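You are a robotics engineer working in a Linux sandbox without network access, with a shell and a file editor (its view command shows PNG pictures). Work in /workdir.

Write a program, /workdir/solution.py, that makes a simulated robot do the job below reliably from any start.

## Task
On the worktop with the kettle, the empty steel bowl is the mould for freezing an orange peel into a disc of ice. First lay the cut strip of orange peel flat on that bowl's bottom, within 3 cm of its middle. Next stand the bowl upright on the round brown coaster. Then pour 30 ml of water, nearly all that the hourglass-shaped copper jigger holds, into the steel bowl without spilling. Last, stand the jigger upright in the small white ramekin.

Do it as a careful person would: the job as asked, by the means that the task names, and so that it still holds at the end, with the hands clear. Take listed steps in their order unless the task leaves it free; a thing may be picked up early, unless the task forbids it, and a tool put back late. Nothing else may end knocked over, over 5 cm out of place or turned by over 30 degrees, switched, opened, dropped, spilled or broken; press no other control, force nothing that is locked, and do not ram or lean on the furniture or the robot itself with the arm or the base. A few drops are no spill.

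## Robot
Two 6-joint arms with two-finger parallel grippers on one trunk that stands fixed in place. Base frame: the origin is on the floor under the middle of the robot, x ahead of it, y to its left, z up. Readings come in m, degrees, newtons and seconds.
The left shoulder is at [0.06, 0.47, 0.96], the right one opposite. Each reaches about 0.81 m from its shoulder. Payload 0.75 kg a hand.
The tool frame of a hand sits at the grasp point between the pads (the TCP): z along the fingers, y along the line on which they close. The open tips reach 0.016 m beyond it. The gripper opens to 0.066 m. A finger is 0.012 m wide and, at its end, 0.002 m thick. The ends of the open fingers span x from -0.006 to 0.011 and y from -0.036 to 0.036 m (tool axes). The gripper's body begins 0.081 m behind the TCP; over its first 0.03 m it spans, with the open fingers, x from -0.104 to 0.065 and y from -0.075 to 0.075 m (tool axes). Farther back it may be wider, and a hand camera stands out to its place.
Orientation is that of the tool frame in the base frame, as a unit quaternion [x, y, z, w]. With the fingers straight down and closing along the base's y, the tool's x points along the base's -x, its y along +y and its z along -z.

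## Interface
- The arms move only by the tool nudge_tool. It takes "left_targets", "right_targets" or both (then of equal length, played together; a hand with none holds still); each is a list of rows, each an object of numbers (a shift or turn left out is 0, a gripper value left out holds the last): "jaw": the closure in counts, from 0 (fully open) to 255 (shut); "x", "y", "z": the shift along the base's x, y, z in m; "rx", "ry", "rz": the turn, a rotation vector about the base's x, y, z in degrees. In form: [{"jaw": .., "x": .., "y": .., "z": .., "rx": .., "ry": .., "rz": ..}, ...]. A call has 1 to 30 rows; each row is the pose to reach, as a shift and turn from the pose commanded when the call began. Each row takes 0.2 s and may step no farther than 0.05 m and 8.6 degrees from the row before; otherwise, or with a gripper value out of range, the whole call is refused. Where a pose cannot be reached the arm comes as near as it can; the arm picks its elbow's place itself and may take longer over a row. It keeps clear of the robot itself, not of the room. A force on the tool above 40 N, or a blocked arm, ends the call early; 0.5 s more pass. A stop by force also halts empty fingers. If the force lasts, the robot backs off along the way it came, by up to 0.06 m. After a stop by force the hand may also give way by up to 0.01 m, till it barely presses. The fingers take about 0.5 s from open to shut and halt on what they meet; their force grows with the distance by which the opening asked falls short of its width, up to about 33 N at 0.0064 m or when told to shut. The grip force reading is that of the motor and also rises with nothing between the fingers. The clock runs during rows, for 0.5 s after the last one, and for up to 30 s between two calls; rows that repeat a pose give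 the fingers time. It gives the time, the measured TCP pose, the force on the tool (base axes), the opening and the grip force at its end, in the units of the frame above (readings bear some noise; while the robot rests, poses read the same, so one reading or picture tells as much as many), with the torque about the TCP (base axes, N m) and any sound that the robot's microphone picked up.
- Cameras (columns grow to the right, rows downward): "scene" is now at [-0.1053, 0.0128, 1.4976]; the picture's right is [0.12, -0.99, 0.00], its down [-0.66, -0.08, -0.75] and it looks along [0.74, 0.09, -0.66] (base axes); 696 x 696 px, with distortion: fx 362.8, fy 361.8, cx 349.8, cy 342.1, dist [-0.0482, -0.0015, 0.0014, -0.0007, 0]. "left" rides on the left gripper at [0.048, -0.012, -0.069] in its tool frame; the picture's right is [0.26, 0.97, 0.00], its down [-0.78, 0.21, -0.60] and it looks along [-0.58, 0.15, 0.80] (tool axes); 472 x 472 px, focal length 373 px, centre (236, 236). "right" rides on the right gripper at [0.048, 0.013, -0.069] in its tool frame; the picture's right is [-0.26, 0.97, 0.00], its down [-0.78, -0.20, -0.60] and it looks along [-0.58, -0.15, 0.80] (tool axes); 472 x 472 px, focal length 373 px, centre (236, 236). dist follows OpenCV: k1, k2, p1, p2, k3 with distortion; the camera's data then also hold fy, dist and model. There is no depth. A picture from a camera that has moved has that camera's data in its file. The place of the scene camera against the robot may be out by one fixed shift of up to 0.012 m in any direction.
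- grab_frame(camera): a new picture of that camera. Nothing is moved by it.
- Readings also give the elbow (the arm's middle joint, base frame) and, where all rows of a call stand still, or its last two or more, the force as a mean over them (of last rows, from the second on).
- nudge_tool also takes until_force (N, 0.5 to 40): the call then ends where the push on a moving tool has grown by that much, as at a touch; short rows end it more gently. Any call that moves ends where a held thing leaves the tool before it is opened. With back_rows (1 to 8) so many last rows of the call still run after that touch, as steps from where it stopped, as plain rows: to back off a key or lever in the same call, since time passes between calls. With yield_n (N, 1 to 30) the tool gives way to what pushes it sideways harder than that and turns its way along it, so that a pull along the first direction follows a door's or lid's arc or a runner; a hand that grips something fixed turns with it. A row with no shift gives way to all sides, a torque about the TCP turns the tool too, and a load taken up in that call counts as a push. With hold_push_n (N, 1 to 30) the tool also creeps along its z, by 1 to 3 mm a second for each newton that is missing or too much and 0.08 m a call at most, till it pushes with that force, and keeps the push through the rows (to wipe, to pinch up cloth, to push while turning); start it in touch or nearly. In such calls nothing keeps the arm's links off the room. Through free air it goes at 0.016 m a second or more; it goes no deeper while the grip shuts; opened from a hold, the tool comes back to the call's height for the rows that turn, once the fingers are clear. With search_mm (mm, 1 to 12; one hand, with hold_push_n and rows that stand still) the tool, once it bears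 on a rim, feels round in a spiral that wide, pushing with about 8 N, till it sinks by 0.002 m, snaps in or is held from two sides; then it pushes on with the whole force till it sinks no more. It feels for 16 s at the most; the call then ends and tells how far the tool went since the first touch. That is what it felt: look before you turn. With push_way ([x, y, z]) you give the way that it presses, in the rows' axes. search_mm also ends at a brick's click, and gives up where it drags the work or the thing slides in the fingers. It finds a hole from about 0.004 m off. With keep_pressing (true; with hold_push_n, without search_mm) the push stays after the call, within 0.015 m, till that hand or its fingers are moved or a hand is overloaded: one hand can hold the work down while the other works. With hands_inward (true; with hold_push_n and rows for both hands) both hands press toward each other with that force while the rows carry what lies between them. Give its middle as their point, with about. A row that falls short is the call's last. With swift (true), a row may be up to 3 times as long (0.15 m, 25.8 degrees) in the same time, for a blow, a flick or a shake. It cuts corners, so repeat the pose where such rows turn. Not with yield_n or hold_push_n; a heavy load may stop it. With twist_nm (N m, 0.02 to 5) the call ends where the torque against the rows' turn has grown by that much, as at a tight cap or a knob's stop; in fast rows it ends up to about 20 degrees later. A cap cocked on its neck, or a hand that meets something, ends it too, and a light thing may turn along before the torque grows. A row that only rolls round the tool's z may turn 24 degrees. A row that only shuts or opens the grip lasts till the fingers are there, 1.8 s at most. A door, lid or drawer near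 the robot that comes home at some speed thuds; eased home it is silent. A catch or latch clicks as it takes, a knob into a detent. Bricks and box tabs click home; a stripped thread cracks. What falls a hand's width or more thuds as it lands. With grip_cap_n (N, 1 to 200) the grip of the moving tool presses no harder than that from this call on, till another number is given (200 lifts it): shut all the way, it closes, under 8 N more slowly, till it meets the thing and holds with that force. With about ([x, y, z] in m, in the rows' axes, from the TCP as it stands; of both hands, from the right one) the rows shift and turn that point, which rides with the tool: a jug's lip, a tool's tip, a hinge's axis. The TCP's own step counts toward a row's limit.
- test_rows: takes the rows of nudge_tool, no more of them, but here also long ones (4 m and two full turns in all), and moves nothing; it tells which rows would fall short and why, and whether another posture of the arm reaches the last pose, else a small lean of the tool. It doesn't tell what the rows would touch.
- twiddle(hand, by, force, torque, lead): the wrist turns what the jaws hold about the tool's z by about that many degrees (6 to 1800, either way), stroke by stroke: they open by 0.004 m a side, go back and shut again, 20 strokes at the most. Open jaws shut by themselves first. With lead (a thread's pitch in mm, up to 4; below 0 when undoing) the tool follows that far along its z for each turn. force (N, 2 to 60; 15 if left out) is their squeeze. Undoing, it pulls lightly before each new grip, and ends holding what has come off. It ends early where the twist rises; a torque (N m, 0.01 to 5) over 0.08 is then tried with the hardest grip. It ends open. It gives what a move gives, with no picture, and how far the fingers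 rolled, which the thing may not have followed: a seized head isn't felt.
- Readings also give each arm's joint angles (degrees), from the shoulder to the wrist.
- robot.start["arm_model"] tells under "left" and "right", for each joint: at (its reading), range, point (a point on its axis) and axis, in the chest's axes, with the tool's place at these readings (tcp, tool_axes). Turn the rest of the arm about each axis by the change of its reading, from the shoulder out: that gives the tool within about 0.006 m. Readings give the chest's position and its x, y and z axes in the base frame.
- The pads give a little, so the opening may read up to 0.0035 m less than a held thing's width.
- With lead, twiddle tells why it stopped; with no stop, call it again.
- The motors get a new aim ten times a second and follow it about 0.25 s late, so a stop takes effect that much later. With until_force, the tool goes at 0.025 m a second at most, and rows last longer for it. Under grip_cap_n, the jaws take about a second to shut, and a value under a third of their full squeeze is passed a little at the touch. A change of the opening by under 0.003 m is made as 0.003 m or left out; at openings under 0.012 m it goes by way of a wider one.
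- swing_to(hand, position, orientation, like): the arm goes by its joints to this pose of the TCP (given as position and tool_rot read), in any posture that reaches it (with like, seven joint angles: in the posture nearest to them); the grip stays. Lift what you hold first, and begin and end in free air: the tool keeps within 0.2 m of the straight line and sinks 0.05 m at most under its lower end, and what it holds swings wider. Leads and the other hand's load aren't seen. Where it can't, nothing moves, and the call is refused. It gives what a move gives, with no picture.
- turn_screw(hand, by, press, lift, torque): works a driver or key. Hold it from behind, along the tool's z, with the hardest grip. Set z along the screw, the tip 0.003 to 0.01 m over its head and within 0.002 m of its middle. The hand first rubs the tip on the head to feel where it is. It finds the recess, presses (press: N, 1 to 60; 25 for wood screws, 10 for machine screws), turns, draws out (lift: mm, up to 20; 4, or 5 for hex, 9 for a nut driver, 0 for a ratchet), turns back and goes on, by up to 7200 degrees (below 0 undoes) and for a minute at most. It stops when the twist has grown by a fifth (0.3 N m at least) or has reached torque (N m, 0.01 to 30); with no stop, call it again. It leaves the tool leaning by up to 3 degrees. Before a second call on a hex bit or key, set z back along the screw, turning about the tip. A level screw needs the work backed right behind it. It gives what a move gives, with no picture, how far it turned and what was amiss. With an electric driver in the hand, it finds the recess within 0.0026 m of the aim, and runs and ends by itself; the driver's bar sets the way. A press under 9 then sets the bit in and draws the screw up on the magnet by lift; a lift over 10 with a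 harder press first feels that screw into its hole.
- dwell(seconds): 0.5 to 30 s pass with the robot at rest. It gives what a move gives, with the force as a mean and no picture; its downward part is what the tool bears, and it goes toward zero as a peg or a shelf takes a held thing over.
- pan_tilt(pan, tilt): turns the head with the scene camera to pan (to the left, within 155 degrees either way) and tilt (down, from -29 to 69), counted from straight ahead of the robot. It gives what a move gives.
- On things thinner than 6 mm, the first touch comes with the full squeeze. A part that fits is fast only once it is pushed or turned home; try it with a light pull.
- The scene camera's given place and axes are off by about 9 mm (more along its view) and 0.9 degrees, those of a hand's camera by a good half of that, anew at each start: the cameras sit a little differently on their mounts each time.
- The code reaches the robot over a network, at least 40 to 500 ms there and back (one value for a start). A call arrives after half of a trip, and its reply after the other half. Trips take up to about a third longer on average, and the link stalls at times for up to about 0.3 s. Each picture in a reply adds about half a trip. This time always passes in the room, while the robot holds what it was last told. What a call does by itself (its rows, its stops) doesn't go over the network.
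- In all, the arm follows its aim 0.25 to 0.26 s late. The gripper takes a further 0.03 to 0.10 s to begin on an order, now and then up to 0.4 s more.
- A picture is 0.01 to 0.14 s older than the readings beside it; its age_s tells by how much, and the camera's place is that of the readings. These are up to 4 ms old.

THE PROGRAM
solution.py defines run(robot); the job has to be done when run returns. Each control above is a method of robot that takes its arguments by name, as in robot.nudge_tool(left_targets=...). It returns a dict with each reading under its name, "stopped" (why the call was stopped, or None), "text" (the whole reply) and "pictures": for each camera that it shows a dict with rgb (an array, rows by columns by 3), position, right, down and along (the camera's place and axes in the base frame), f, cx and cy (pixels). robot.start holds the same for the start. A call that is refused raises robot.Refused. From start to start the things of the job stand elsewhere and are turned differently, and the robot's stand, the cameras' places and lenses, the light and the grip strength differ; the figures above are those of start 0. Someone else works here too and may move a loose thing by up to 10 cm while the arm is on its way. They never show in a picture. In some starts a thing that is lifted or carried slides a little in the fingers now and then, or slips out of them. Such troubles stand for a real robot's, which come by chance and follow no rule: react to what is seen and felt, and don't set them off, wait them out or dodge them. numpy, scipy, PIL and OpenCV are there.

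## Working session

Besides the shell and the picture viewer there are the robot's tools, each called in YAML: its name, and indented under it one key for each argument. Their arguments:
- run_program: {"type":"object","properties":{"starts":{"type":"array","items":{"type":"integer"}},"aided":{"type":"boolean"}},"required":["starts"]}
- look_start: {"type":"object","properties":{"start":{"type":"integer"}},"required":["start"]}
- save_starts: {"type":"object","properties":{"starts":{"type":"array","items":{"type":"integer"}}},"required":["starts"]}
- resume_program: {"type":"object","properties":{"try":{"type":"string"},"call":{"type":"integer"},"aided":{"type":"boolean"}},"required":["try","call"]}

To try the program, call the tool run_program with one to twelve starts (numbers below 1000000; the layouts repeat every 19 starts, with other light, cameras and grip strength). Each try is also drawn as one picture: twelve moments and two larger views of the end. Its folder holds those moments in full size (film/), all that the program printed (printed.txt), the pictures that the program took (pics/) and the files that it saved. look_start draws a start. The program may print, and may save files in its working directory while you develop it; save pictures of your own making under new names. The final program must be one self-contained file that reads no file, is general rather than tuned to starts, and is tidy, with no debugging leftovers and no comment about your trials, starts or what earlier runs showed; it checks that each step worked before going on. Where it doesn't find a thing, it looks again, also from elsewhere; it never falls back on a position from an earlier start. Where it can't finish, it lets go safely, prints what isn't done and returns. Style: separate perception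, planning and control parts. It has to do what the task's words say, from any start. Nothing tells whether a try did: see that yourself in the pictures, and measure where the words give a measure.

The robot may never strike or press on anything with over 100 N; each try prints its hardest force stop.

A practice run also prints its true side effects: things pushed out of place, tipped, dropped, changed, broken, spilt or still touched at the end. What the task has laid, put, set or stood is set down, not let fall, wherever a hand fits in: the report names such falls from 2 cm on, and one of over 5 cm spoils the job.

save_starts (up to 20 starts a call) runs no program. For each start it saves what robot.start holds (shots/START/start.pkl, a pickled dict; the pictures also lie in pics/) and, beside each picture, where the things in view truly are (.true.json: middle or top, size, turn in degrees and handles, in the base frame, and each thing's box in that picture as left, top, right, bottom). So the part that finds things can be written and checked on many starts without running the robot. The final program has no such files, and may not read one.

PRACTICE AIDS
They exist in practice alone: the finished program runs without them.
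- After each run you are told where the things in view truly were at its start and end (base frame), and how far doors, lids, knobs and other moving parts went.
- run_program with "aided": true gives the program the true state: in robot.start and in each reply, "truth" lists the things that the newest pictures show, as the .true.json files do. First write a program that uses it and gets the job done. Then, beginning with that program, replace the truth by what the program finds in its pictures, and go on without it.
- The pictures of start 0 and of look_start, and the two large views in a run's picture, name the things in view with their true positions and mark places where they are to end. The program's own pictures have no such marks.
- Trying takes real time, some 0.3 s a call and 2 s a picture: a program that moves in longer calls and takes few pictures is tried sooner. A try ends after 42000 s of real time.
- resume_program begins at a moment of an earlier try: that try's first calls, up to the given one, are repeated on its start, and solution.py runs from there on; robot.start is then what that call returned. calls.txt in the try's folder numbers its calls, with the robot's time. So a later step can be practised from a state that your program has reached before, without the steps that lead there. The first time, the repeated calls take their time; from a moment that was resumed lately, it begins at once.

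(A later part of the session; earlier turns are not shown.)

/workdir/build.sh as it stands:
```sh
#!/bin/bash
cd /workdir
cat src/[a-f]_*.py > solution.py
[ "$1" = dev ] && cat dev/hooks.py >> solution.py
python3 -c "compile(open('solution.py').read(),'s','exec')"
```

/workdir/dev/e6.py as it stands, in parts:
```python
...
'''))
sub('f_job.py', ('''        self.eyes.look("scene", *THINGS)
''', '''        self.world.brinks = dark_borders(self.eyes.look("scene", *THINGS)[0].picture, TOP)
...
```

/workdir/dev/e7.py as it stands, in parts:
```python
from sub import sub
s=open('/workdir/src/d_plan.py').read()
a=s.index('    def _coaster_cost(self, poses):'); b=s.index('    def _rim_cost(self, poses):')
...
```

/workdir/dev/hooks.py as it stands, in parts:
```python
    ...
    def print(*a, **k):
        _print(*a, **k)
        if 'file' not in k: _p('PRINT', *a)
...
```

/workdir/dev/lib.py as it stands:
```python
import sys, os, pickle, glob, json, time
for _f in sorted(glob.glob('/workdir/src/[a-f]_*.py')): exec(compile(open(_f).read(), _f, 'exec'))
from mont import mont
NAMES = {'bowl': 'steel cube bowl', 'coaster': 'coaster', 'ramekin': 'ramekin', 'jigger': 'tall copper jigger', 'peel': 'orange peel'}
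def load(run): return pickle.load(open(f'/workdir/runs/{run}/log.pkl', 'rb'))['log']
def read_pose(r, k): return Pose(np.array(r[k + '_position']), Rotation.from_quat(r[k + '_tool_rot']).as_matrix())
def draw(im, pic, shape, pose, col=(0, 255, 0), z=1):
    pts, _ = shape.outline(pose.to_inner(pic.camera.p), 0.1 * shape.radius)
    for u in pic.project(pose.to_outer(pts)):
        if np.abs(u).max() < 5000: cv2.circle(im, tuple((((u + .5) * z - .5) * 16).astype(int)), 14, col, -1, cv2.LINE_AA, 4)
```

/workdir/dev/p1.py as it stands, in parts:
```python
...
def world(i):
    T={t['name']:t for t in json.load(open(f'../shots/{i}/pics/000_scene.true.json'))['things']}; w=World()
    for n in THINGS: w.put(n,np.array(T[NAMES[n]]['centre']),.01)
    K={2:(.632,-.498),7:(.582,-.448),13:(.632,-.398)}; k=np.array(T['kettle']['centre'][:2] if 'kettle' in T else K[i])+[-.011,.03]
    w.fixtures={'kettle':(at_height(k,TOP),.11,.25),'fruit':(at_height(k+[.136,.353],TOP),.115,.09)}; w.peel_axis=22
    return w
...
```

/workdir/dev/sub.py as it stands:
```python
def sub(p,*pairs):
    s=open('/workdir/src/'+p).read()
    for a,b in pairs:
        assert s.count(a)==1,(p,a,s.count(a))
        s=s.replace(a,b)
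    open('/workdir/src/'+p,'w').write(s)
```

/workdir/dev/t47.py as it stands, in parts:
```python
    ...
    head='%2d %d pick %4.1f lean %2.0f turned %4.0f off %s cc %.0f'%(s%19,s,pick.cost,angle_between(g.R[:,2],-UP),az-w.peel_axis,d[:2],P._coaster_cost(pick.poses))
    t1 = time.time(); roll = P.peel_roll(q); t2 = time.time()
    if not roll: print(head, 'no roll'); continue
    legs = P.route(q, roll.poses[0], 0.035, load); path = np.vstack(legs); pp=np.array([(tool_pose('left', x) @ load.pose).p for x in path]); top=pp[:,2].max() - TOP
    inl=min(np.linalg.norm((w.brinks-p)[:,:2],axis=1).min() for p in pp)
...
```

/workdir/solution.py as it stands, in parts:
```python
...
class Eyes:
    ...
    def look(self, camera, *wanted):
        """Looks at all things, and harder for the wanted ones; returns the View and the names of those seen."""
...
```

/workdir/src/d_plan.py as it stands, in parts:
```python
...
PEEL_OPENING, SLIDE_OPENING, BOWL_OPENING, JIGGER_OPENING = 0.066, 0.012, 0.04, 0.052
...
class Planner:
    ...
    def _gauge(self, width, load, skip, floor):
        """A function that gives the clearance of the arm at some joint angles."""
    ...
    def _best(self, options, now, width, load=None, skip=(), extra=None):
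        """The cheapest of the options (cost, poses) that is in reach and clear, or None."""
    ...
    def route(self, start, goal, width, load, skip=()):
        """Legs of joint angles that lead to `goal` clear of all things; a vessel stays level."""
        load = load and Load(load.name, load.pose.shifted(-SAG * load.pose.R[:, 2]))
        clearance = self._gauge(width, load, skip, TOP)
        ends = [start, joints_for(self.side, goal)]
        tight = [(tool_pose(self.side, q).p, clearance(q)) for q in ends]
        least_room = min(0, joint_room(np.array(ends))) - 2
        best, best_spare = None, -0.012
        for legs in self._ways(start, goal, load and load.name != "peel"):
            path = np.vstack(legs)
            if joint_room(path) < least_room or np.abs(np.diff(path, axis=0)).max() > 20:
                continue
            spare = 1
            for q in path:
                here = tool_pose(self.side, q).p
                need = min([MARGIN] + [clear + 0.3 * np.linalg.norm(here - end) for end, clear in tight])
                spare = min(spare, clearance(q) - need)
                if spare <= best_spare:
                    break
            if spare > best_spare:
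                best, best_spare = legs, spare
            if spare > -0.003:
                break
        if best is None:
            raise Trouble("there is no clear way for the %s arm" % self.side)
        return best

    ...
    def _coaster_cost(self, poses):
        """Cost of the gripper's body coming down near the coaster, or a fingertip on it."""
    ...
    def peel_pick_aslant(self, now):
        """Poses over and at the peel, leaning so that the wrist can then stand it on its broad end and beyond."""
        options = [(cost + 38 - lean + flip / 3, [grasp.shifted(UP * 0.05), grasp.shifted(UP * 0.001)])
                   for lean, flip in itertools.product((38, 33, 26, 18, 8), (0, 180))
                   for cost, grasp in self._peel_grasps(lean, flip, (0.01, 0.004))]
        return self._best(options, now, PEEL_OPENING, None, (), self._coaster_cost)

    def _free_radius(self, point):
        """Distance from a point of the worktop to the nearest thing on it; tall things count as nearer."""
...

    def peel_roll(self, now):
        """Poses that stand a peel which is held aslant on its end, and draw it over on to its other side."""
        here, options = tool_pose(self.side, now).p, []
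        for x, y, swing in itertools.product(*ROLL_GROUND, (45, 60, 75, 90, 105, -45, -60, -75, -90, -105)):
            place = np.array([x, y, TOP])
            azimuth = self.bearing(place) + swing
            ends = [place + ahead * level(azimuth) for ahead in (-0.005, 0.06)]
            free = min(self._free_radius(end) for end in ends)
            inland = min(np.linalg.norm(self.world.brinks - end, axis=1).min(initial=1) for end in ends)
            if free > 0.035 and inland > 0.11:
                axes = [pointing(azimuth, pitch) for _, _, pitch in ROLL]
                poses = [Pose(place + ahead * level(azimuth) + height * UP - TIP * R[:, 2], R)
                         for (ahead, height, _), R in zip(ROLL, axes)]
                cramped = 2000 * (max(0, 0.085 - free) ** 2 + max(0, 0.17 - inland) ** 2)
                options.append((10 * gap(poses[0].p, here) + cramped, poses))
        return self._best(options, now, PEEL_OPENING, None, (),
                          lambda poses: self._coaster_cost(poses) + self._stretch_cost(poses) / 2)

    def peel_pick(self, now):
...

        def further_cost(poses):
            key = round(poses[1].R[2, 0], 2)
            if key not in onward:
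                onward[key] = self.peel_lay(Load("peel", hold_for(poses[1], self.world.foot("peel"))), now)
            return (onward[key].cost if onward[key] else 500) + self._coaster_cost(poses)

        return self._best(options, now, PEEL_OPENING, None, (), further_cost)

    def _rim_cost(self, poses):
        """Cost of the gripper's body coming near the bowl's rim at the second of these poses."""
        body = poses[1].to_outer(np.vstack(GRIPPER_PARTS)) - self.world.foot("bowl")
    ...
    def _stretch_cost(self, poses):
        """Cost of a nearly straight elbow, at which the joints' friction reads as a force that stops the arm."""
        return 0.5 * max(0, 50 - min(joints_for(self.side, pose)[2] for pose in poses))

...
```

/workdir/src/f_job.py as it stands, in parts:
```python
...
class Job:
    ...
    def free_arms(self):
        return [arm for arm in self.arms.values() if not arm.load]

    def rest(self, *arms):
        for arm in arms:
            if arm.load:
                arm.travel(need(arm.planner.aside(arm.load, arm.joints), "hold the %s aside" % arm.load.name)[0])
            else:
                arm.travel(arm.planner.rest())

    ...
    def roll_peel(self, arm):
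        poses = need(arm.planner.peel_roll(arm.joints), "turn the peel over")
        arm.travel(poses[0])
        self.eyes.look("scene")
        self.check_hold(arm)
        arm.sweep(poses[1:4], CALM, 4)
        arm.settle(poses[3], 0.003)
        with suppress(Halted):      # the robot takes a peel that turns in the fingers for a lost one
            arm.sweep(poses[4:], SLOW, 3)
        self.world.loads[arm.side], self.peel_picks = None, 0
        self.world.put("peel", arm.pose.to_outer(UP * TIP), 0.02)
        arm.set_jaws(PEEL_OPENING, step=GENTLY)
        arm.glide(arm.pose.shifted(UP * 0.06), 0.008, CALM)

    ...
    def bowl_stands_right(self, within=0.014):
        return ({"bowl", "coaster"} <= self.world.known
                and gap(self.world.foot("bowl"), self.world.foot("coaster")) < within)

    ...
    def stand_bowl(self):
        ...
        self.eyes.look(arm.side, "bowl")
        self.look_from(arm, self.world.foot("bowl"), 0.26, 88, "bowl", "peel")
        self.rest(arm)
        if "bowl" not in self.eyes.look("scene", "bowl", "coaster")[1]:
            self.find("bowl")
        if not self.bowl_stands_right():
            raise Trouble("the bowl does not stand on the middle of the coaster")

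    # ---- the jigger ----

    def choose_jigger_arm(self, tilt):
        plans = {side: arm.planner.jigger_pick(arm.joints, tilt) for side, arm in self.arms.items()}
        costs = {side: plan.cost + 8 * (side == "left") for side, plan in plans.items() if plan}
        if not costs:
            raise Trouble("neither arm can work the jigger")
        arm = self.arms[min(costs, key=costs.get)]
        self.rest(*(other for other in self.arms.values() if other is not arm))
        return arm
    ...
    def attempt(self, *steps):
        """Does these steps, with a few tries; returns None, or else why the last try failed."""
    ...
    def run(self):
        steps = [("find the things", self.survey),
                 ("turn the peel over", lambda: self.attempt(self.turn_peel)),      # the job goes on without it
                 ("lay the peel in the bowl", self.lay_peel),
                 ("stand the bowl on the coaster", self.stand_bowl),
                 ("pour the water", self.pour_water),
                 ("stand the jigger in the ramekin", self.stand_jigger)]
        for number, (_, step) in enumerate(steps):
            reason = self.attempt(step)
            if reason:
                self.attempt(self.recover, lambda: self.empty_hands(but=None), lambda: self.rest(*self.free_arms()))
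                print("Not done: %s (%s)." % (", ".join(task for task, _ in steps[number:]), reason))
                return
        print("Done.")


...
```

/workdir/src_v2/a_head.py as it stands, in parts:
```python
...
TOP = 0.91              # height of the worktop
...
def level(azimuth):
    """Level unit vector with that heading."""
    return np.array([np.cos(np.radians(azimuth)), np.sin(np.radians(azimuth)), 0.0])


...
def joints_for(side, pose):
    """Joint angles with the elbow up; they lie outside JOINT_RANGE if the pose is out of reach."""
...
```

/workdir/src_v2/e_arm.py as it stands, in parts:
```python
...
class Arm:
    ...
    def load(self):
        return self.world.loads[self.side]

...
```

```bash
cd /workdir/dev && python3 - <<'E'
s=open('t47.py').read()
s=s.replace("    legs = P.route(q, roll.poses[0], 0.035, load); path","    try: legs = P.route(q, roll.poses[0], 0.035, load)\n    except Trouble: print(head,'NO ROUTE',roll.cost,q,joints_for('left',roll.poses[0]),(roll.poses[0].p-foot)*100); continue\n    path")
open('t47.py','w').write(s)
E
python3 t47.py | tail -24
```

```text
 5 613 pick  1.9 lean 38 turned    0 off [10.  0.] cc 0 | roll  1.9 [6. 2.] az   17 elb 62 room 34 free 0.118 inland 0.183 way 0.123 top 0.082 t 0.0 0.4
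 6 576 pick 27.6 lean 18 turned    0 off [10.  0.] cc 0 NO ROUTE 9.311699735700302 [-35.  44.  44. -15. 101. -58.] [-16.  44.  39.  -2.  97.  68.] [15. 19.  7.]
 6 614 pick 29.2 lean 18 turned    0 off [10. -0.] cc 0 | roll 10.1 [-1. -3.] az   45 elb 43 room 15 free 0.072 inland 0.121 way 0.131 top 0.046 t 0.0 0.4
 7 577 pick 46.7 lean  8 turned   10 off [4. 0.] cc 0 | roll  4.9 [19. 22.] az  -80 elb 51 room 23 free 0.101 inland 0.189 way 0.124 top 0.109 t 0.1 0.5
 7 615 pick 46.7 lean  8 turned   10 off [4. 0.] cc 0 | roll  4.9 [18. 22.] az  -80 elb 51 room 23 free 0.098 inland 0.188 way 0.124 top 0.109 t 0.1 0.5
 7 634 pick 48.2 lean  8 turned   20 off [10.  0.] cc 0 | roll  5.1 [17. 24.] az  -77 elb 56 room 28 free 0.101 inland 0.167 way 0.124 top 0.109 t 0.1 0.5
 8 616 pick  1.9 lean 38 turned    0 off [10.  0.] cc 0 | roll  1.8 [5. 2.] az   17 elb 62 room 34 free 0.121 inland 0.170 way 0.122 top 0.082 t 0.0 0.4
 9 579 pick  7.8 lean 38 turned    0 off [10.  0.] cc 0 | roll  2.0 [ 5. -1.] az   35 elb 74 room 40 free 0.099 inland 0.178 way 0.123 top 0.082 t 0.0 0.4
 9 617 pick  7.8 lean 38 turned    0 off [10.  0.] cc 0 | roll  2.1 [ 4. -1.] az   33 elb 79 room 42 free 0.111 inland 0.164 way 0.123 top 0.082 t 0.0 0.4
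10 618 pick  3.8 lean 38 turned    0 off [10.  0.] cc 0 | roll  3.5 [4. 3.] az   28 elb 49 room 21 free 0.060 inland 0.172 way 0.127 top 0.082 t 0.0 0.3
11 619 pick  3.8 lean 38 turned    0 off [10.  0.] cc 0 | roll  2.0 [4. 2.] az   35 elb 55 room 27 free 0.095 inland 0.170 way 0.125 top 0.082 t 0.0 0.3
12 582 pick 30.5 lean 18 turned  -10 off [4. 0.] cc 1 | roll  5.2 [2. 5.] az    6 elb 58 room 30 free 0.056 inland 0.148 way 0.127 top 0.050 t 0.0 0.4
12 620 pick 29.9 lean 18 turned  -10 off [ 4. -0.] cc 0 | roll  5.1 [4. 6.] az    6 elb 58 room 30 free 0.053 inland 0.163 way 0.127 top 0.050 t 0.0 0.4
13 583 pick  8.3 lean 38 turned    0 off [10.  0.] cc 0 | roll  3.5 [ 2. -1.] az   31 elb 53 room 25 free 0.071 inland 0.147 way 0.125 top 0.082 t 0.0 0.3
13 621 pick  8.3 lean 38 turned    0 off [10.  0.] cc 0 | roll  2.5 [ 4. -1.] az   31 elb 53 room 25 free 0.070 inland 0.163 way 0.126 top 0.052 t 0.0 0.3
14 584 pick 17.4 lean 33 turned   -0 off [4. 0.] cc 0 | roll 11.2 [3. 1.] az   28 elb 41 room 13 free 0.056 inland 0.151 way 0.123 top 0.077 t 0.0 0.5
14 622 pick 13.5 lean 33 turned   -0 off [10. -0.] cc 0 NO ROUTE 8.337144137945366 [-38.  45.  47. -29. 104. -63.] [-22.  42.  42.  -2.  96.  83.] [18. 18.  7.]
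15 623 pick 12.6 lean 33 turned   -0 off [10.  5.] cc 0 | roll  3.3 [4. 1.] az   53 elb 48 room 18 free 0.068 inland 0.168 way 0.130 top 0.073 t 0.0 0.3
16 586 pick 30.5 lean 18 turned    0 off [ 4. -0.] cc 0 | roll  5.4 [21. 24.] az  -73 elb 50 room 22 free 0.096 inland 0.166 way 0.123 top 0.110 t 0.0 0.5
16 624 pick 30.5 lean 18 turned    0 off [10. -5.] cc 0 | roll  5.9 [19. 25.] az  -69 elb 53 room 25 free 0.089 inland 0.155 way 0.125 top 0.110 t 0.1 0.5
17 587 pick  2.0 lean 38 turned    0 off [10. -0.] cc 0 | roll  2.0 [6. 4.] az   14 elb 52 room 24 free 0.102 inland 0.178 way 0.123 top 0.082 t 0.0 0.4
17 625 pick  2.0 lean 38 turned    0 off [10. -0.] cc 0 | roll  2.0 [6. 4.] az   14 elb 52 room 24 free 0.104 inland 0.180 way 0.123 top 0.082 t 0.0 0.4
18 588 pick  2.1 lean 38 turned    0 off [10.  0.] cc 0 | roll  5.1 [5. 5.] az   38 elb 63 room 35 free 0.065 inland 0.172 way 0.125 top 0.082 t 0.0 0.5
18 626 pick  2.3 lean 38 turned    0 off [10.  0.] cc 0 | roll  4.2 [3. 2.] az   18 elb 55 room 27 free 0.054 inland 0.155 way 0.127 top 0.082 t 0.0 0.5
```

```bash
cd /workdir/dev && cat > e8.py <<'E'
from sub import sub
sub('d_plan.py',('''    def peel_roll(self, now):''','''    def peel_roll(self, load, now):'''),
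('''        return self._best(options, now, PEEL_OPENING, None, (),
                          lambda poses: self._coaster_cost(poses) + self._stretch_cost(poses) / 2)
''','''
        def further_cost(poses):
            try:
                self.route(now, poses[0], PEEL_OPENING, load)
            except Trouble:
                return 1e3
            return self._coaster_cost(poses) + self._stretch_cost(poses) / 2

        return self._best(options, now, PEEL_OPENING, None, (), further_cost)
'''),
('''        clearance = self._gauge(width, load, skip, TOP)
        ends''','''        is_peel = bool(load) and load.name == "peel"
        clearance = self._gauge(width, load, skip, TOP - 0.02 * is_peel)
        ends'''),
('''load and load.name != "peel"):''','''load and not is_peel):'''),
('''a vessel stays level."""''','''a vessel stays level, the peel low."""'''))
sub('f_job.py',('arm.planner.peel_roll(arm.joints)','arm.planner.peel_roll(arm.load, arm.joints)'))
E
python3 e8.py; sed -i 's/P.peel_roll(q)/P.peel_roll(load, q)/' t47.py; python3 t47.py
```

```text
 0 570 pick 12.6 lean 38 turned   20 off [10. -0.] cc 0 | roll  7.6 [0. 6.] az   50 elb 63 room 25 free 0.054 inland 0.131 way 0.129 top 0.052 t 0.0 0.5
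 0 608 pick 26.0 lean 33 turned   20 off [4. 5.] cc 0 | roll  8.1 [0. 7.] az   51 elb 56 room 22 free 0.055 inland 0.132 way 0.127 top 0.047 t 0.0 0.5
 0 627 pick 12.2 lean 38 turned   20 off [10.  0.] cc 0 | roll  8.2 [-0.  6.] az   50 elb 63 room 25 free 0.056 inland 0.127 way 0.128 top 0.052 t 0.0 0.4
 1 609 pick  8.4 lean 33 turned   -0 off [10.  0.] cc 0 | roll  2.8 [4. 2.] az   69 elb 72 room 17 free 0.073 inland 0.166 way 0.125 top 0.052 t 0.0 0.4
 2 572 pick 17.5 lean 38 turned   20 off [10.  5.] cc 2 | roll  2.3 [5. 9.] az   47 elb 54 room 21 free 0.097 inland 0.179 way 0.125 top 0.043 t 0.0 0.5
 2 610 pick 17.6 lean 38 turned   20 off [10.  5.] cc 3 | roll  2.4 [5. 9.] az   47 elb 54 room 21 free 0.098 inland 0.180 way 0.125 top 0.043 t 0.0 0.5
 2 629 pick 17.3 lean 38 turned   20 off [10.  5.] cc 2 | roll  2.4 [ 5. 10.] az   47 elb 54 room 21 free 0.101 inland 0.177 way 0.124 top 0.043 t 0.0 0.5
 3 573 pick  1.8 lean 38 turned    0 off [10.  0.] cc 0 | roll  2.0 [6. 5.] az   18 elb 74 room 41 free 0.093 inland 0.178 way 0.122 top 0.043 t 0.0 0.5
 3 611 pick  1.8 lean 38 turned    0 off [10.  0.] cc 0 | roll  2.0 [6. 5.] az   18 elb 74 room 41 free 0.087 inland 0.177 way 0.122 top 0.043 t 0.0 0.4
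 3 630 pick  1.9 lean 38 turned    0 off [10.  0.] cc 0 | roll  2.0 [5. 5.] az   20 elb 69 room 40 free 0.095 inland 0.175 way 0.125 top 0.043 t 0.0 0.5
 4 612 pick  1.9 lean 38 turned    0 off [10.  0.] cc 0 | roll  2.0 [5. 3.] az   15 elb 67 room 39 free 0.079 inland 0.174 way 0.123 top 0.043 t 0.0 0.9
 4 631 pick  1.9 lean 38 turned    0 off [10.  0.] cc 0 | roll  2.0 [5. 5.] az   18 elb 74 room 41 free 0.100 inland 0.170 way 0.122 top 0.043 t 0.0 1.0
 5 613 pick  1.9 lean 38 turned    0 off [10.  0.] cc 0 | roll  1.9 [6. 2.] az   17 elb 62 room 34 free 0.118 inland 0.183 way 0.123 top 0.043 t 0.0 0.6
 6 576 pick 27.6 lean 18 turned    0 off [10.  0.] cc 0 | roll  9.6 [-0. -4.] az   45 elb 43 room 15 free 0.065 inland 0.128 way 0.130 top 0.046 t 0.0 4.3
 6 614 pick 29.2 lean 18 turned    0 off [10. -0.] cc 0 | roll 10.1 [-1. -3.] az   45 elb 43 room 15 free 0.072 inland 0.121 way 0.131 top 0.046 t 0.0 2.9
 7 577 pick 46.7 lean  8 turned   10 off [4. 0.] cc 0 | roll  4.9 [19. 22.] az  -80 elb 51 room 23 free 0.101 inland 0.189 way 0.124 top 0.109 t 0.1 4.0
 7 615 pick 46.7 lean  8 turned   10 off [4. 0.] cc 0 | roll  4.9 [18. 22.] az  -80 elb 51 room 23 free 0.098 inland 0.188 way 0.124 top 0.109 t 0.1 3.8
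 7 634 pick 48.2 lean  8 turned   20 off [10.  0.] cc 0 | roll  5.1 [17. 24.] az  -77 elb 56 room 28 free 0.101 inland 0.167 way 0.124 top 0.109 t 0.1 3.4
 8 616 pick  1.9 lean 38 turned    0 off [10.  0.] cc 0 | roll  1.8 [5. 2.] az   17 elb 62 room 34 free 0.121 inland 0.170 way 0.122 top 0.043 t 0.0 0.5
 9 579 pick  7.8 lean 38 turned    0 off [10.  0.] cc 0 | roll  2.0 [ 5. -1.] az   35 elb 74 room 40 free 0.099 inland 0.178 way 0.123 top 0.052 t 0.0 0.4
 9 617 pick  7.8 lean 38 turned    0 off [10.  0.] cc 0 | roll  2.1 [ 4. -1.] az   33 elb 79 room 42 free 0.111 inland 0.164 way 0.123 top 0.052 t 0.0 0.5
10 618 pick  3.8 lean 38 turned    0 off [10.  0.] cc 0 | roll  3.5 [4. 3.] az   28 elb 49 room 21 free 0.060 inland 0.172 way 0.127 top 0.043 t 0.0 0.4
11 619 pick  3.8 lean 38 turned    0 off [10.  0.] cc 0 | roll  2.0 [4. 2.] az   35 elb 55 room 27 free 0.095 inland 0.170 way 0.125 top 0.052 t 0.0 0.5
12 582 pick 30.5 lean 18 turned  -10 off [4. 0.] cc 1 | roll  5.2 [2. 5.] az    6 elb 58 room 30 free 0.056 inland 0.148 way 0.127 top 0.048 t 0.0 0.4
12 620 pick 29.9 lean 18 turned  -10 off [ 4. -0.] cc 0 | roll  5.1 [4. 6.] az    6 elb 58 room 30 free 0.053 inland 0.163 way 0.127 top 0.048 t 0.0 0.4
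13 583 pick  8.3 lean 38 turned    0 off [10.  0.] cc 0 | roll  3.5 [ 2. -1.] az   31 elb 53 room 25 free 0.071 inland 0.147 way 0.125 top 0.043 t 0.0 0.5
13 621 pick  8.3 lean 38 turned    0 off [10.  0.] cc 0 | roll  2.5 [ 4. -1.] az   31 elb 53 room 25 free 0.070 inland 0.163 way 0.126 top 0.112 t 0.0 0.4
14 584 pick 17.4 lean 33 turned   -0 off [4. 0.] cc 0 | roll 11.2 [3. 1.] az   28 elb 41 room 13 free 0.056 inland 0.151 way 0.123 top 0.052 t 0.0 4.2
14 622 pick 13.5 lean 33 turned   -0 off [10. -0.] cc 0 | roll  8.4 [2. 1.] az   27 elb 49 room 21 free 0.057 inland 0.149 way 0.125 top 0.043 t 0.0 5.1
15 623 pick 12.6 lean 33 turned   -0 off [10.  5.] cc 0 | roll  3.3 [4. 1.] az   53 elb 48 room 18 free 0.068 inland 0.168 way 0.130 top 0.052 t 0.0 0.4
16 586 pick 30.5 lean 18 turned    0 off [ 4. -0.] cc 0 | roll  5.4 [21. 24.] az  -73 elb 50 room 22 free 0.096 inland 0.166 way 0.123 top 0.110 t 0.1 3.6
16 624 pick 30.5 lean 18 turned    0 off [10. -5.] cc 0 | roll  5.9 [19. 25.] az  -69 elb 53 room 25 free 0.089 inland 0.155 way 0.125 top 0.110 t 0.1 5.0
17 587 pick  2.0 lean 38 turned    0 off [10. -0.] cc 0 | roll  2.0 [6. 4.] az   14 elb 52 room 24 free 0.102 inland 0.178 way 0.123 top 0.043 t 0.0 0.8
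17 625 pick  2.0 lean 38 turned    0 off [10. -0.] cc 0 | roll  2.0 [6. 4.] az   14 elb 52 room 24 free 0.104 inland 0.180 way 0.123 top 0.043 t 0.0 0.8
18 588 pick  2.1 lean 38 turned    0 off [10.  0.] cc 0 | roll  5.1 [5. 5.] az   38 elb 63 room 35 free 0.065 inland 0.172 way 0.125 top 0.043 t 0.0 1.7
18 626 pick  2.3 lean 38 turned    0 off [10.  0.] cc 0 | roll  4.2 [3. 2.] az   18 elb 55 room 27 free 0.054 inland 0.155 way 0.127 top 0.043 t 0.0 1.8
```

```bash
cd /workdir/dev && cat > e9.py <<'E'
from sub import sub
sub('f_job.py',('''    # ---- the jigger ----
''','''    def keep_bowl_on_coaster(self):
        self.eyes.look("scene")
        if not self.bowl_stands_right(0.035):
            self.rest(*self.free_arms())
            self.stand_bowl()

    # ---- the jigger ----
'''),
('''self.stand_jigger)]''','''self.stand_jigger),
                 ("leave the bowl on the coaster", self.keep_bowl_on_coaster)]'''))
E
python3 e9.py; cat x15.py; cat m12.py; cat > x17.py <<'E'

def _short(self):
    for step in (self.survey, self.turn_peel, self.lay_peel):
        print('step', self.attempt(step), 'skin up', self.world.skin_up)
Job.run = _short
E
cd ..; ./build.sh dev; cat dev/x12.py >> solution.py; cd dev; timeout 500 python3 m12.py 2>&1 | tail -20
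```

```text
def _peel(job):
    job.link.call('grab_frame', camera='scene'); t = _S['truth'].get('orange peel')
    if t: _p('PEEL', t['centre'], t['corners'], t['top_z'], 'tip', job.arms['left'].pose.to_outer(UP * TIP).round(3), 'old' if t['at'] != _S['calls'] else '')
_wrap(Arm, 'sweep', lambda s, r, poses, *a, **k: (_p('   sweep', s.side, poses[-1].p.round(3), 'err', _mm(s.pose.p - poses[-1].p), s.link.readings[s.side + '_ft_force']), _peel(_S['job']), s.link.picture('left')))
_wrap(Job, 'roll_peel')
def _job(job):
    job.attempt(job.survey); out = []
    arm = job.arms['left']
    job.get_bearings(arm, 'peel', 'bowl', 'coaster'); job.look_at_peel(arm)
    global ATTEMPTS
    ATTEMPTS = 3
    for k in range(4):
        before = job.world.skin_up
        def once():
            if not arm.load: job.pick_peel(arm, arm.planner.peel_pick_aslant)
            job.roll_peel(arm); job.look_at_peel(arm)
        r = job.attempt(once); _peel(job)
        out.append('%d>%d%s' % (before, job.world.skin_up, '!' if r else ''))
    print('rolls', out)
Job.run = _job
import sys; sys.path.insert(0, '/workdir/dev')
from mock import *
for run in ('038_start401', '038_start402', '038_start404','038_start405','038_start406','038_start407'):
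    G, Robot = load(run, lambda L: [l for l in L if any(x and x.name == 'jigger' for x in l['world']['loads'].values())][0])
    G['DEAD_BAND'] = np.zeros(6); r = Robot(); job = G['_S']['job'] = G['Job'](r)
    job.eyes.look = lambda *a: (None, set(G['THINGS']))
    try:
        job.pour_water(); job.stand_jigger()
    except Exception as e:
        import traceback; print(run, 'EXC', traceback.format_exc()[-600:])
    print(run, job.jigger_arm.side)
print(open('dev.txt').read())
G, Robot = load(run, lambda L: L[5])
G['DEAD_BAND'] = np.zeros(6); r = Robot(); job = G['_S']['job'] = G['Job'](r)
job.eyes.look = lambda *a: (None, set(G['THINGS'])); job.holds = lambda *a: True
try: job.turn_peel()
except Exception as e:
    import traceback; print(run, 'EXC', traceback.format_exc()[-600:])
print(open('dev.txt').read())
[5 33s] >> pick_peel
[6 35s]    jaws (0.066,) 0.066 0.0
[6 35s]    aslant cost 2.3 pointed end up lean 38
[8 40s]    travel left [0.351 0.131 0.973] err (-0 0 0) q [-36.  31.  70. -32. 100. -58.]
[8 40s]    aslant cost 0.1 pointed end up lean 38
[9 41s]    glide left [0.351 0.131 0.958] err (-0 0 0) 0.0
[10 42s]    glide left [0.351 0.131 0.936] err (-0 0 0) 0.0
[18 49s]    lower False err (-0 0 -12)
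[19 50s]    jaws (np.float64(0.03506829170086702), 7) 0.03506829170086702 0.0
[20 51s]    glide left [0.351 0.131 0.937] err (-0 0 0) 0.0
[20 51s] >> roll_peel
[22 55s]    travel left [0.414 0.131 0.976] err (-0 0 -0) q [-44.  26.  69.   2.  84. -53.]
[28 63s]    sweep left [0.399 0.129 0.965] err (-0 0 0) [-11.1, 13.6, -6.6]
[34 71s]    sweep left [0.328 0.118 0.936] err (-0 0 0) [-11.1, 13.6, -6.6]
[34 71s]    put peel [0.34  0.12  0.926] was None
[35 73s]    jaws (0.066,) 0.066 0.0
[36 75s]    glide left [0.328 0.118 0.996] err (-0 0 0) 0.0
[37 76s]    jaws (0.066,) 0.066 0.0
[39 81s]    travel left [0.295 0.157 1.022] err (-0 0 -0) q [-53.   3.  94.   0.  78.  -2.]
```

```bash
cd /workdir && ./build.sh dev && cat dev/x12.py dev/x17.py >> solution.py && python3 -c "import solution" && rm -f dev.txt
```

```text
(no output)
```

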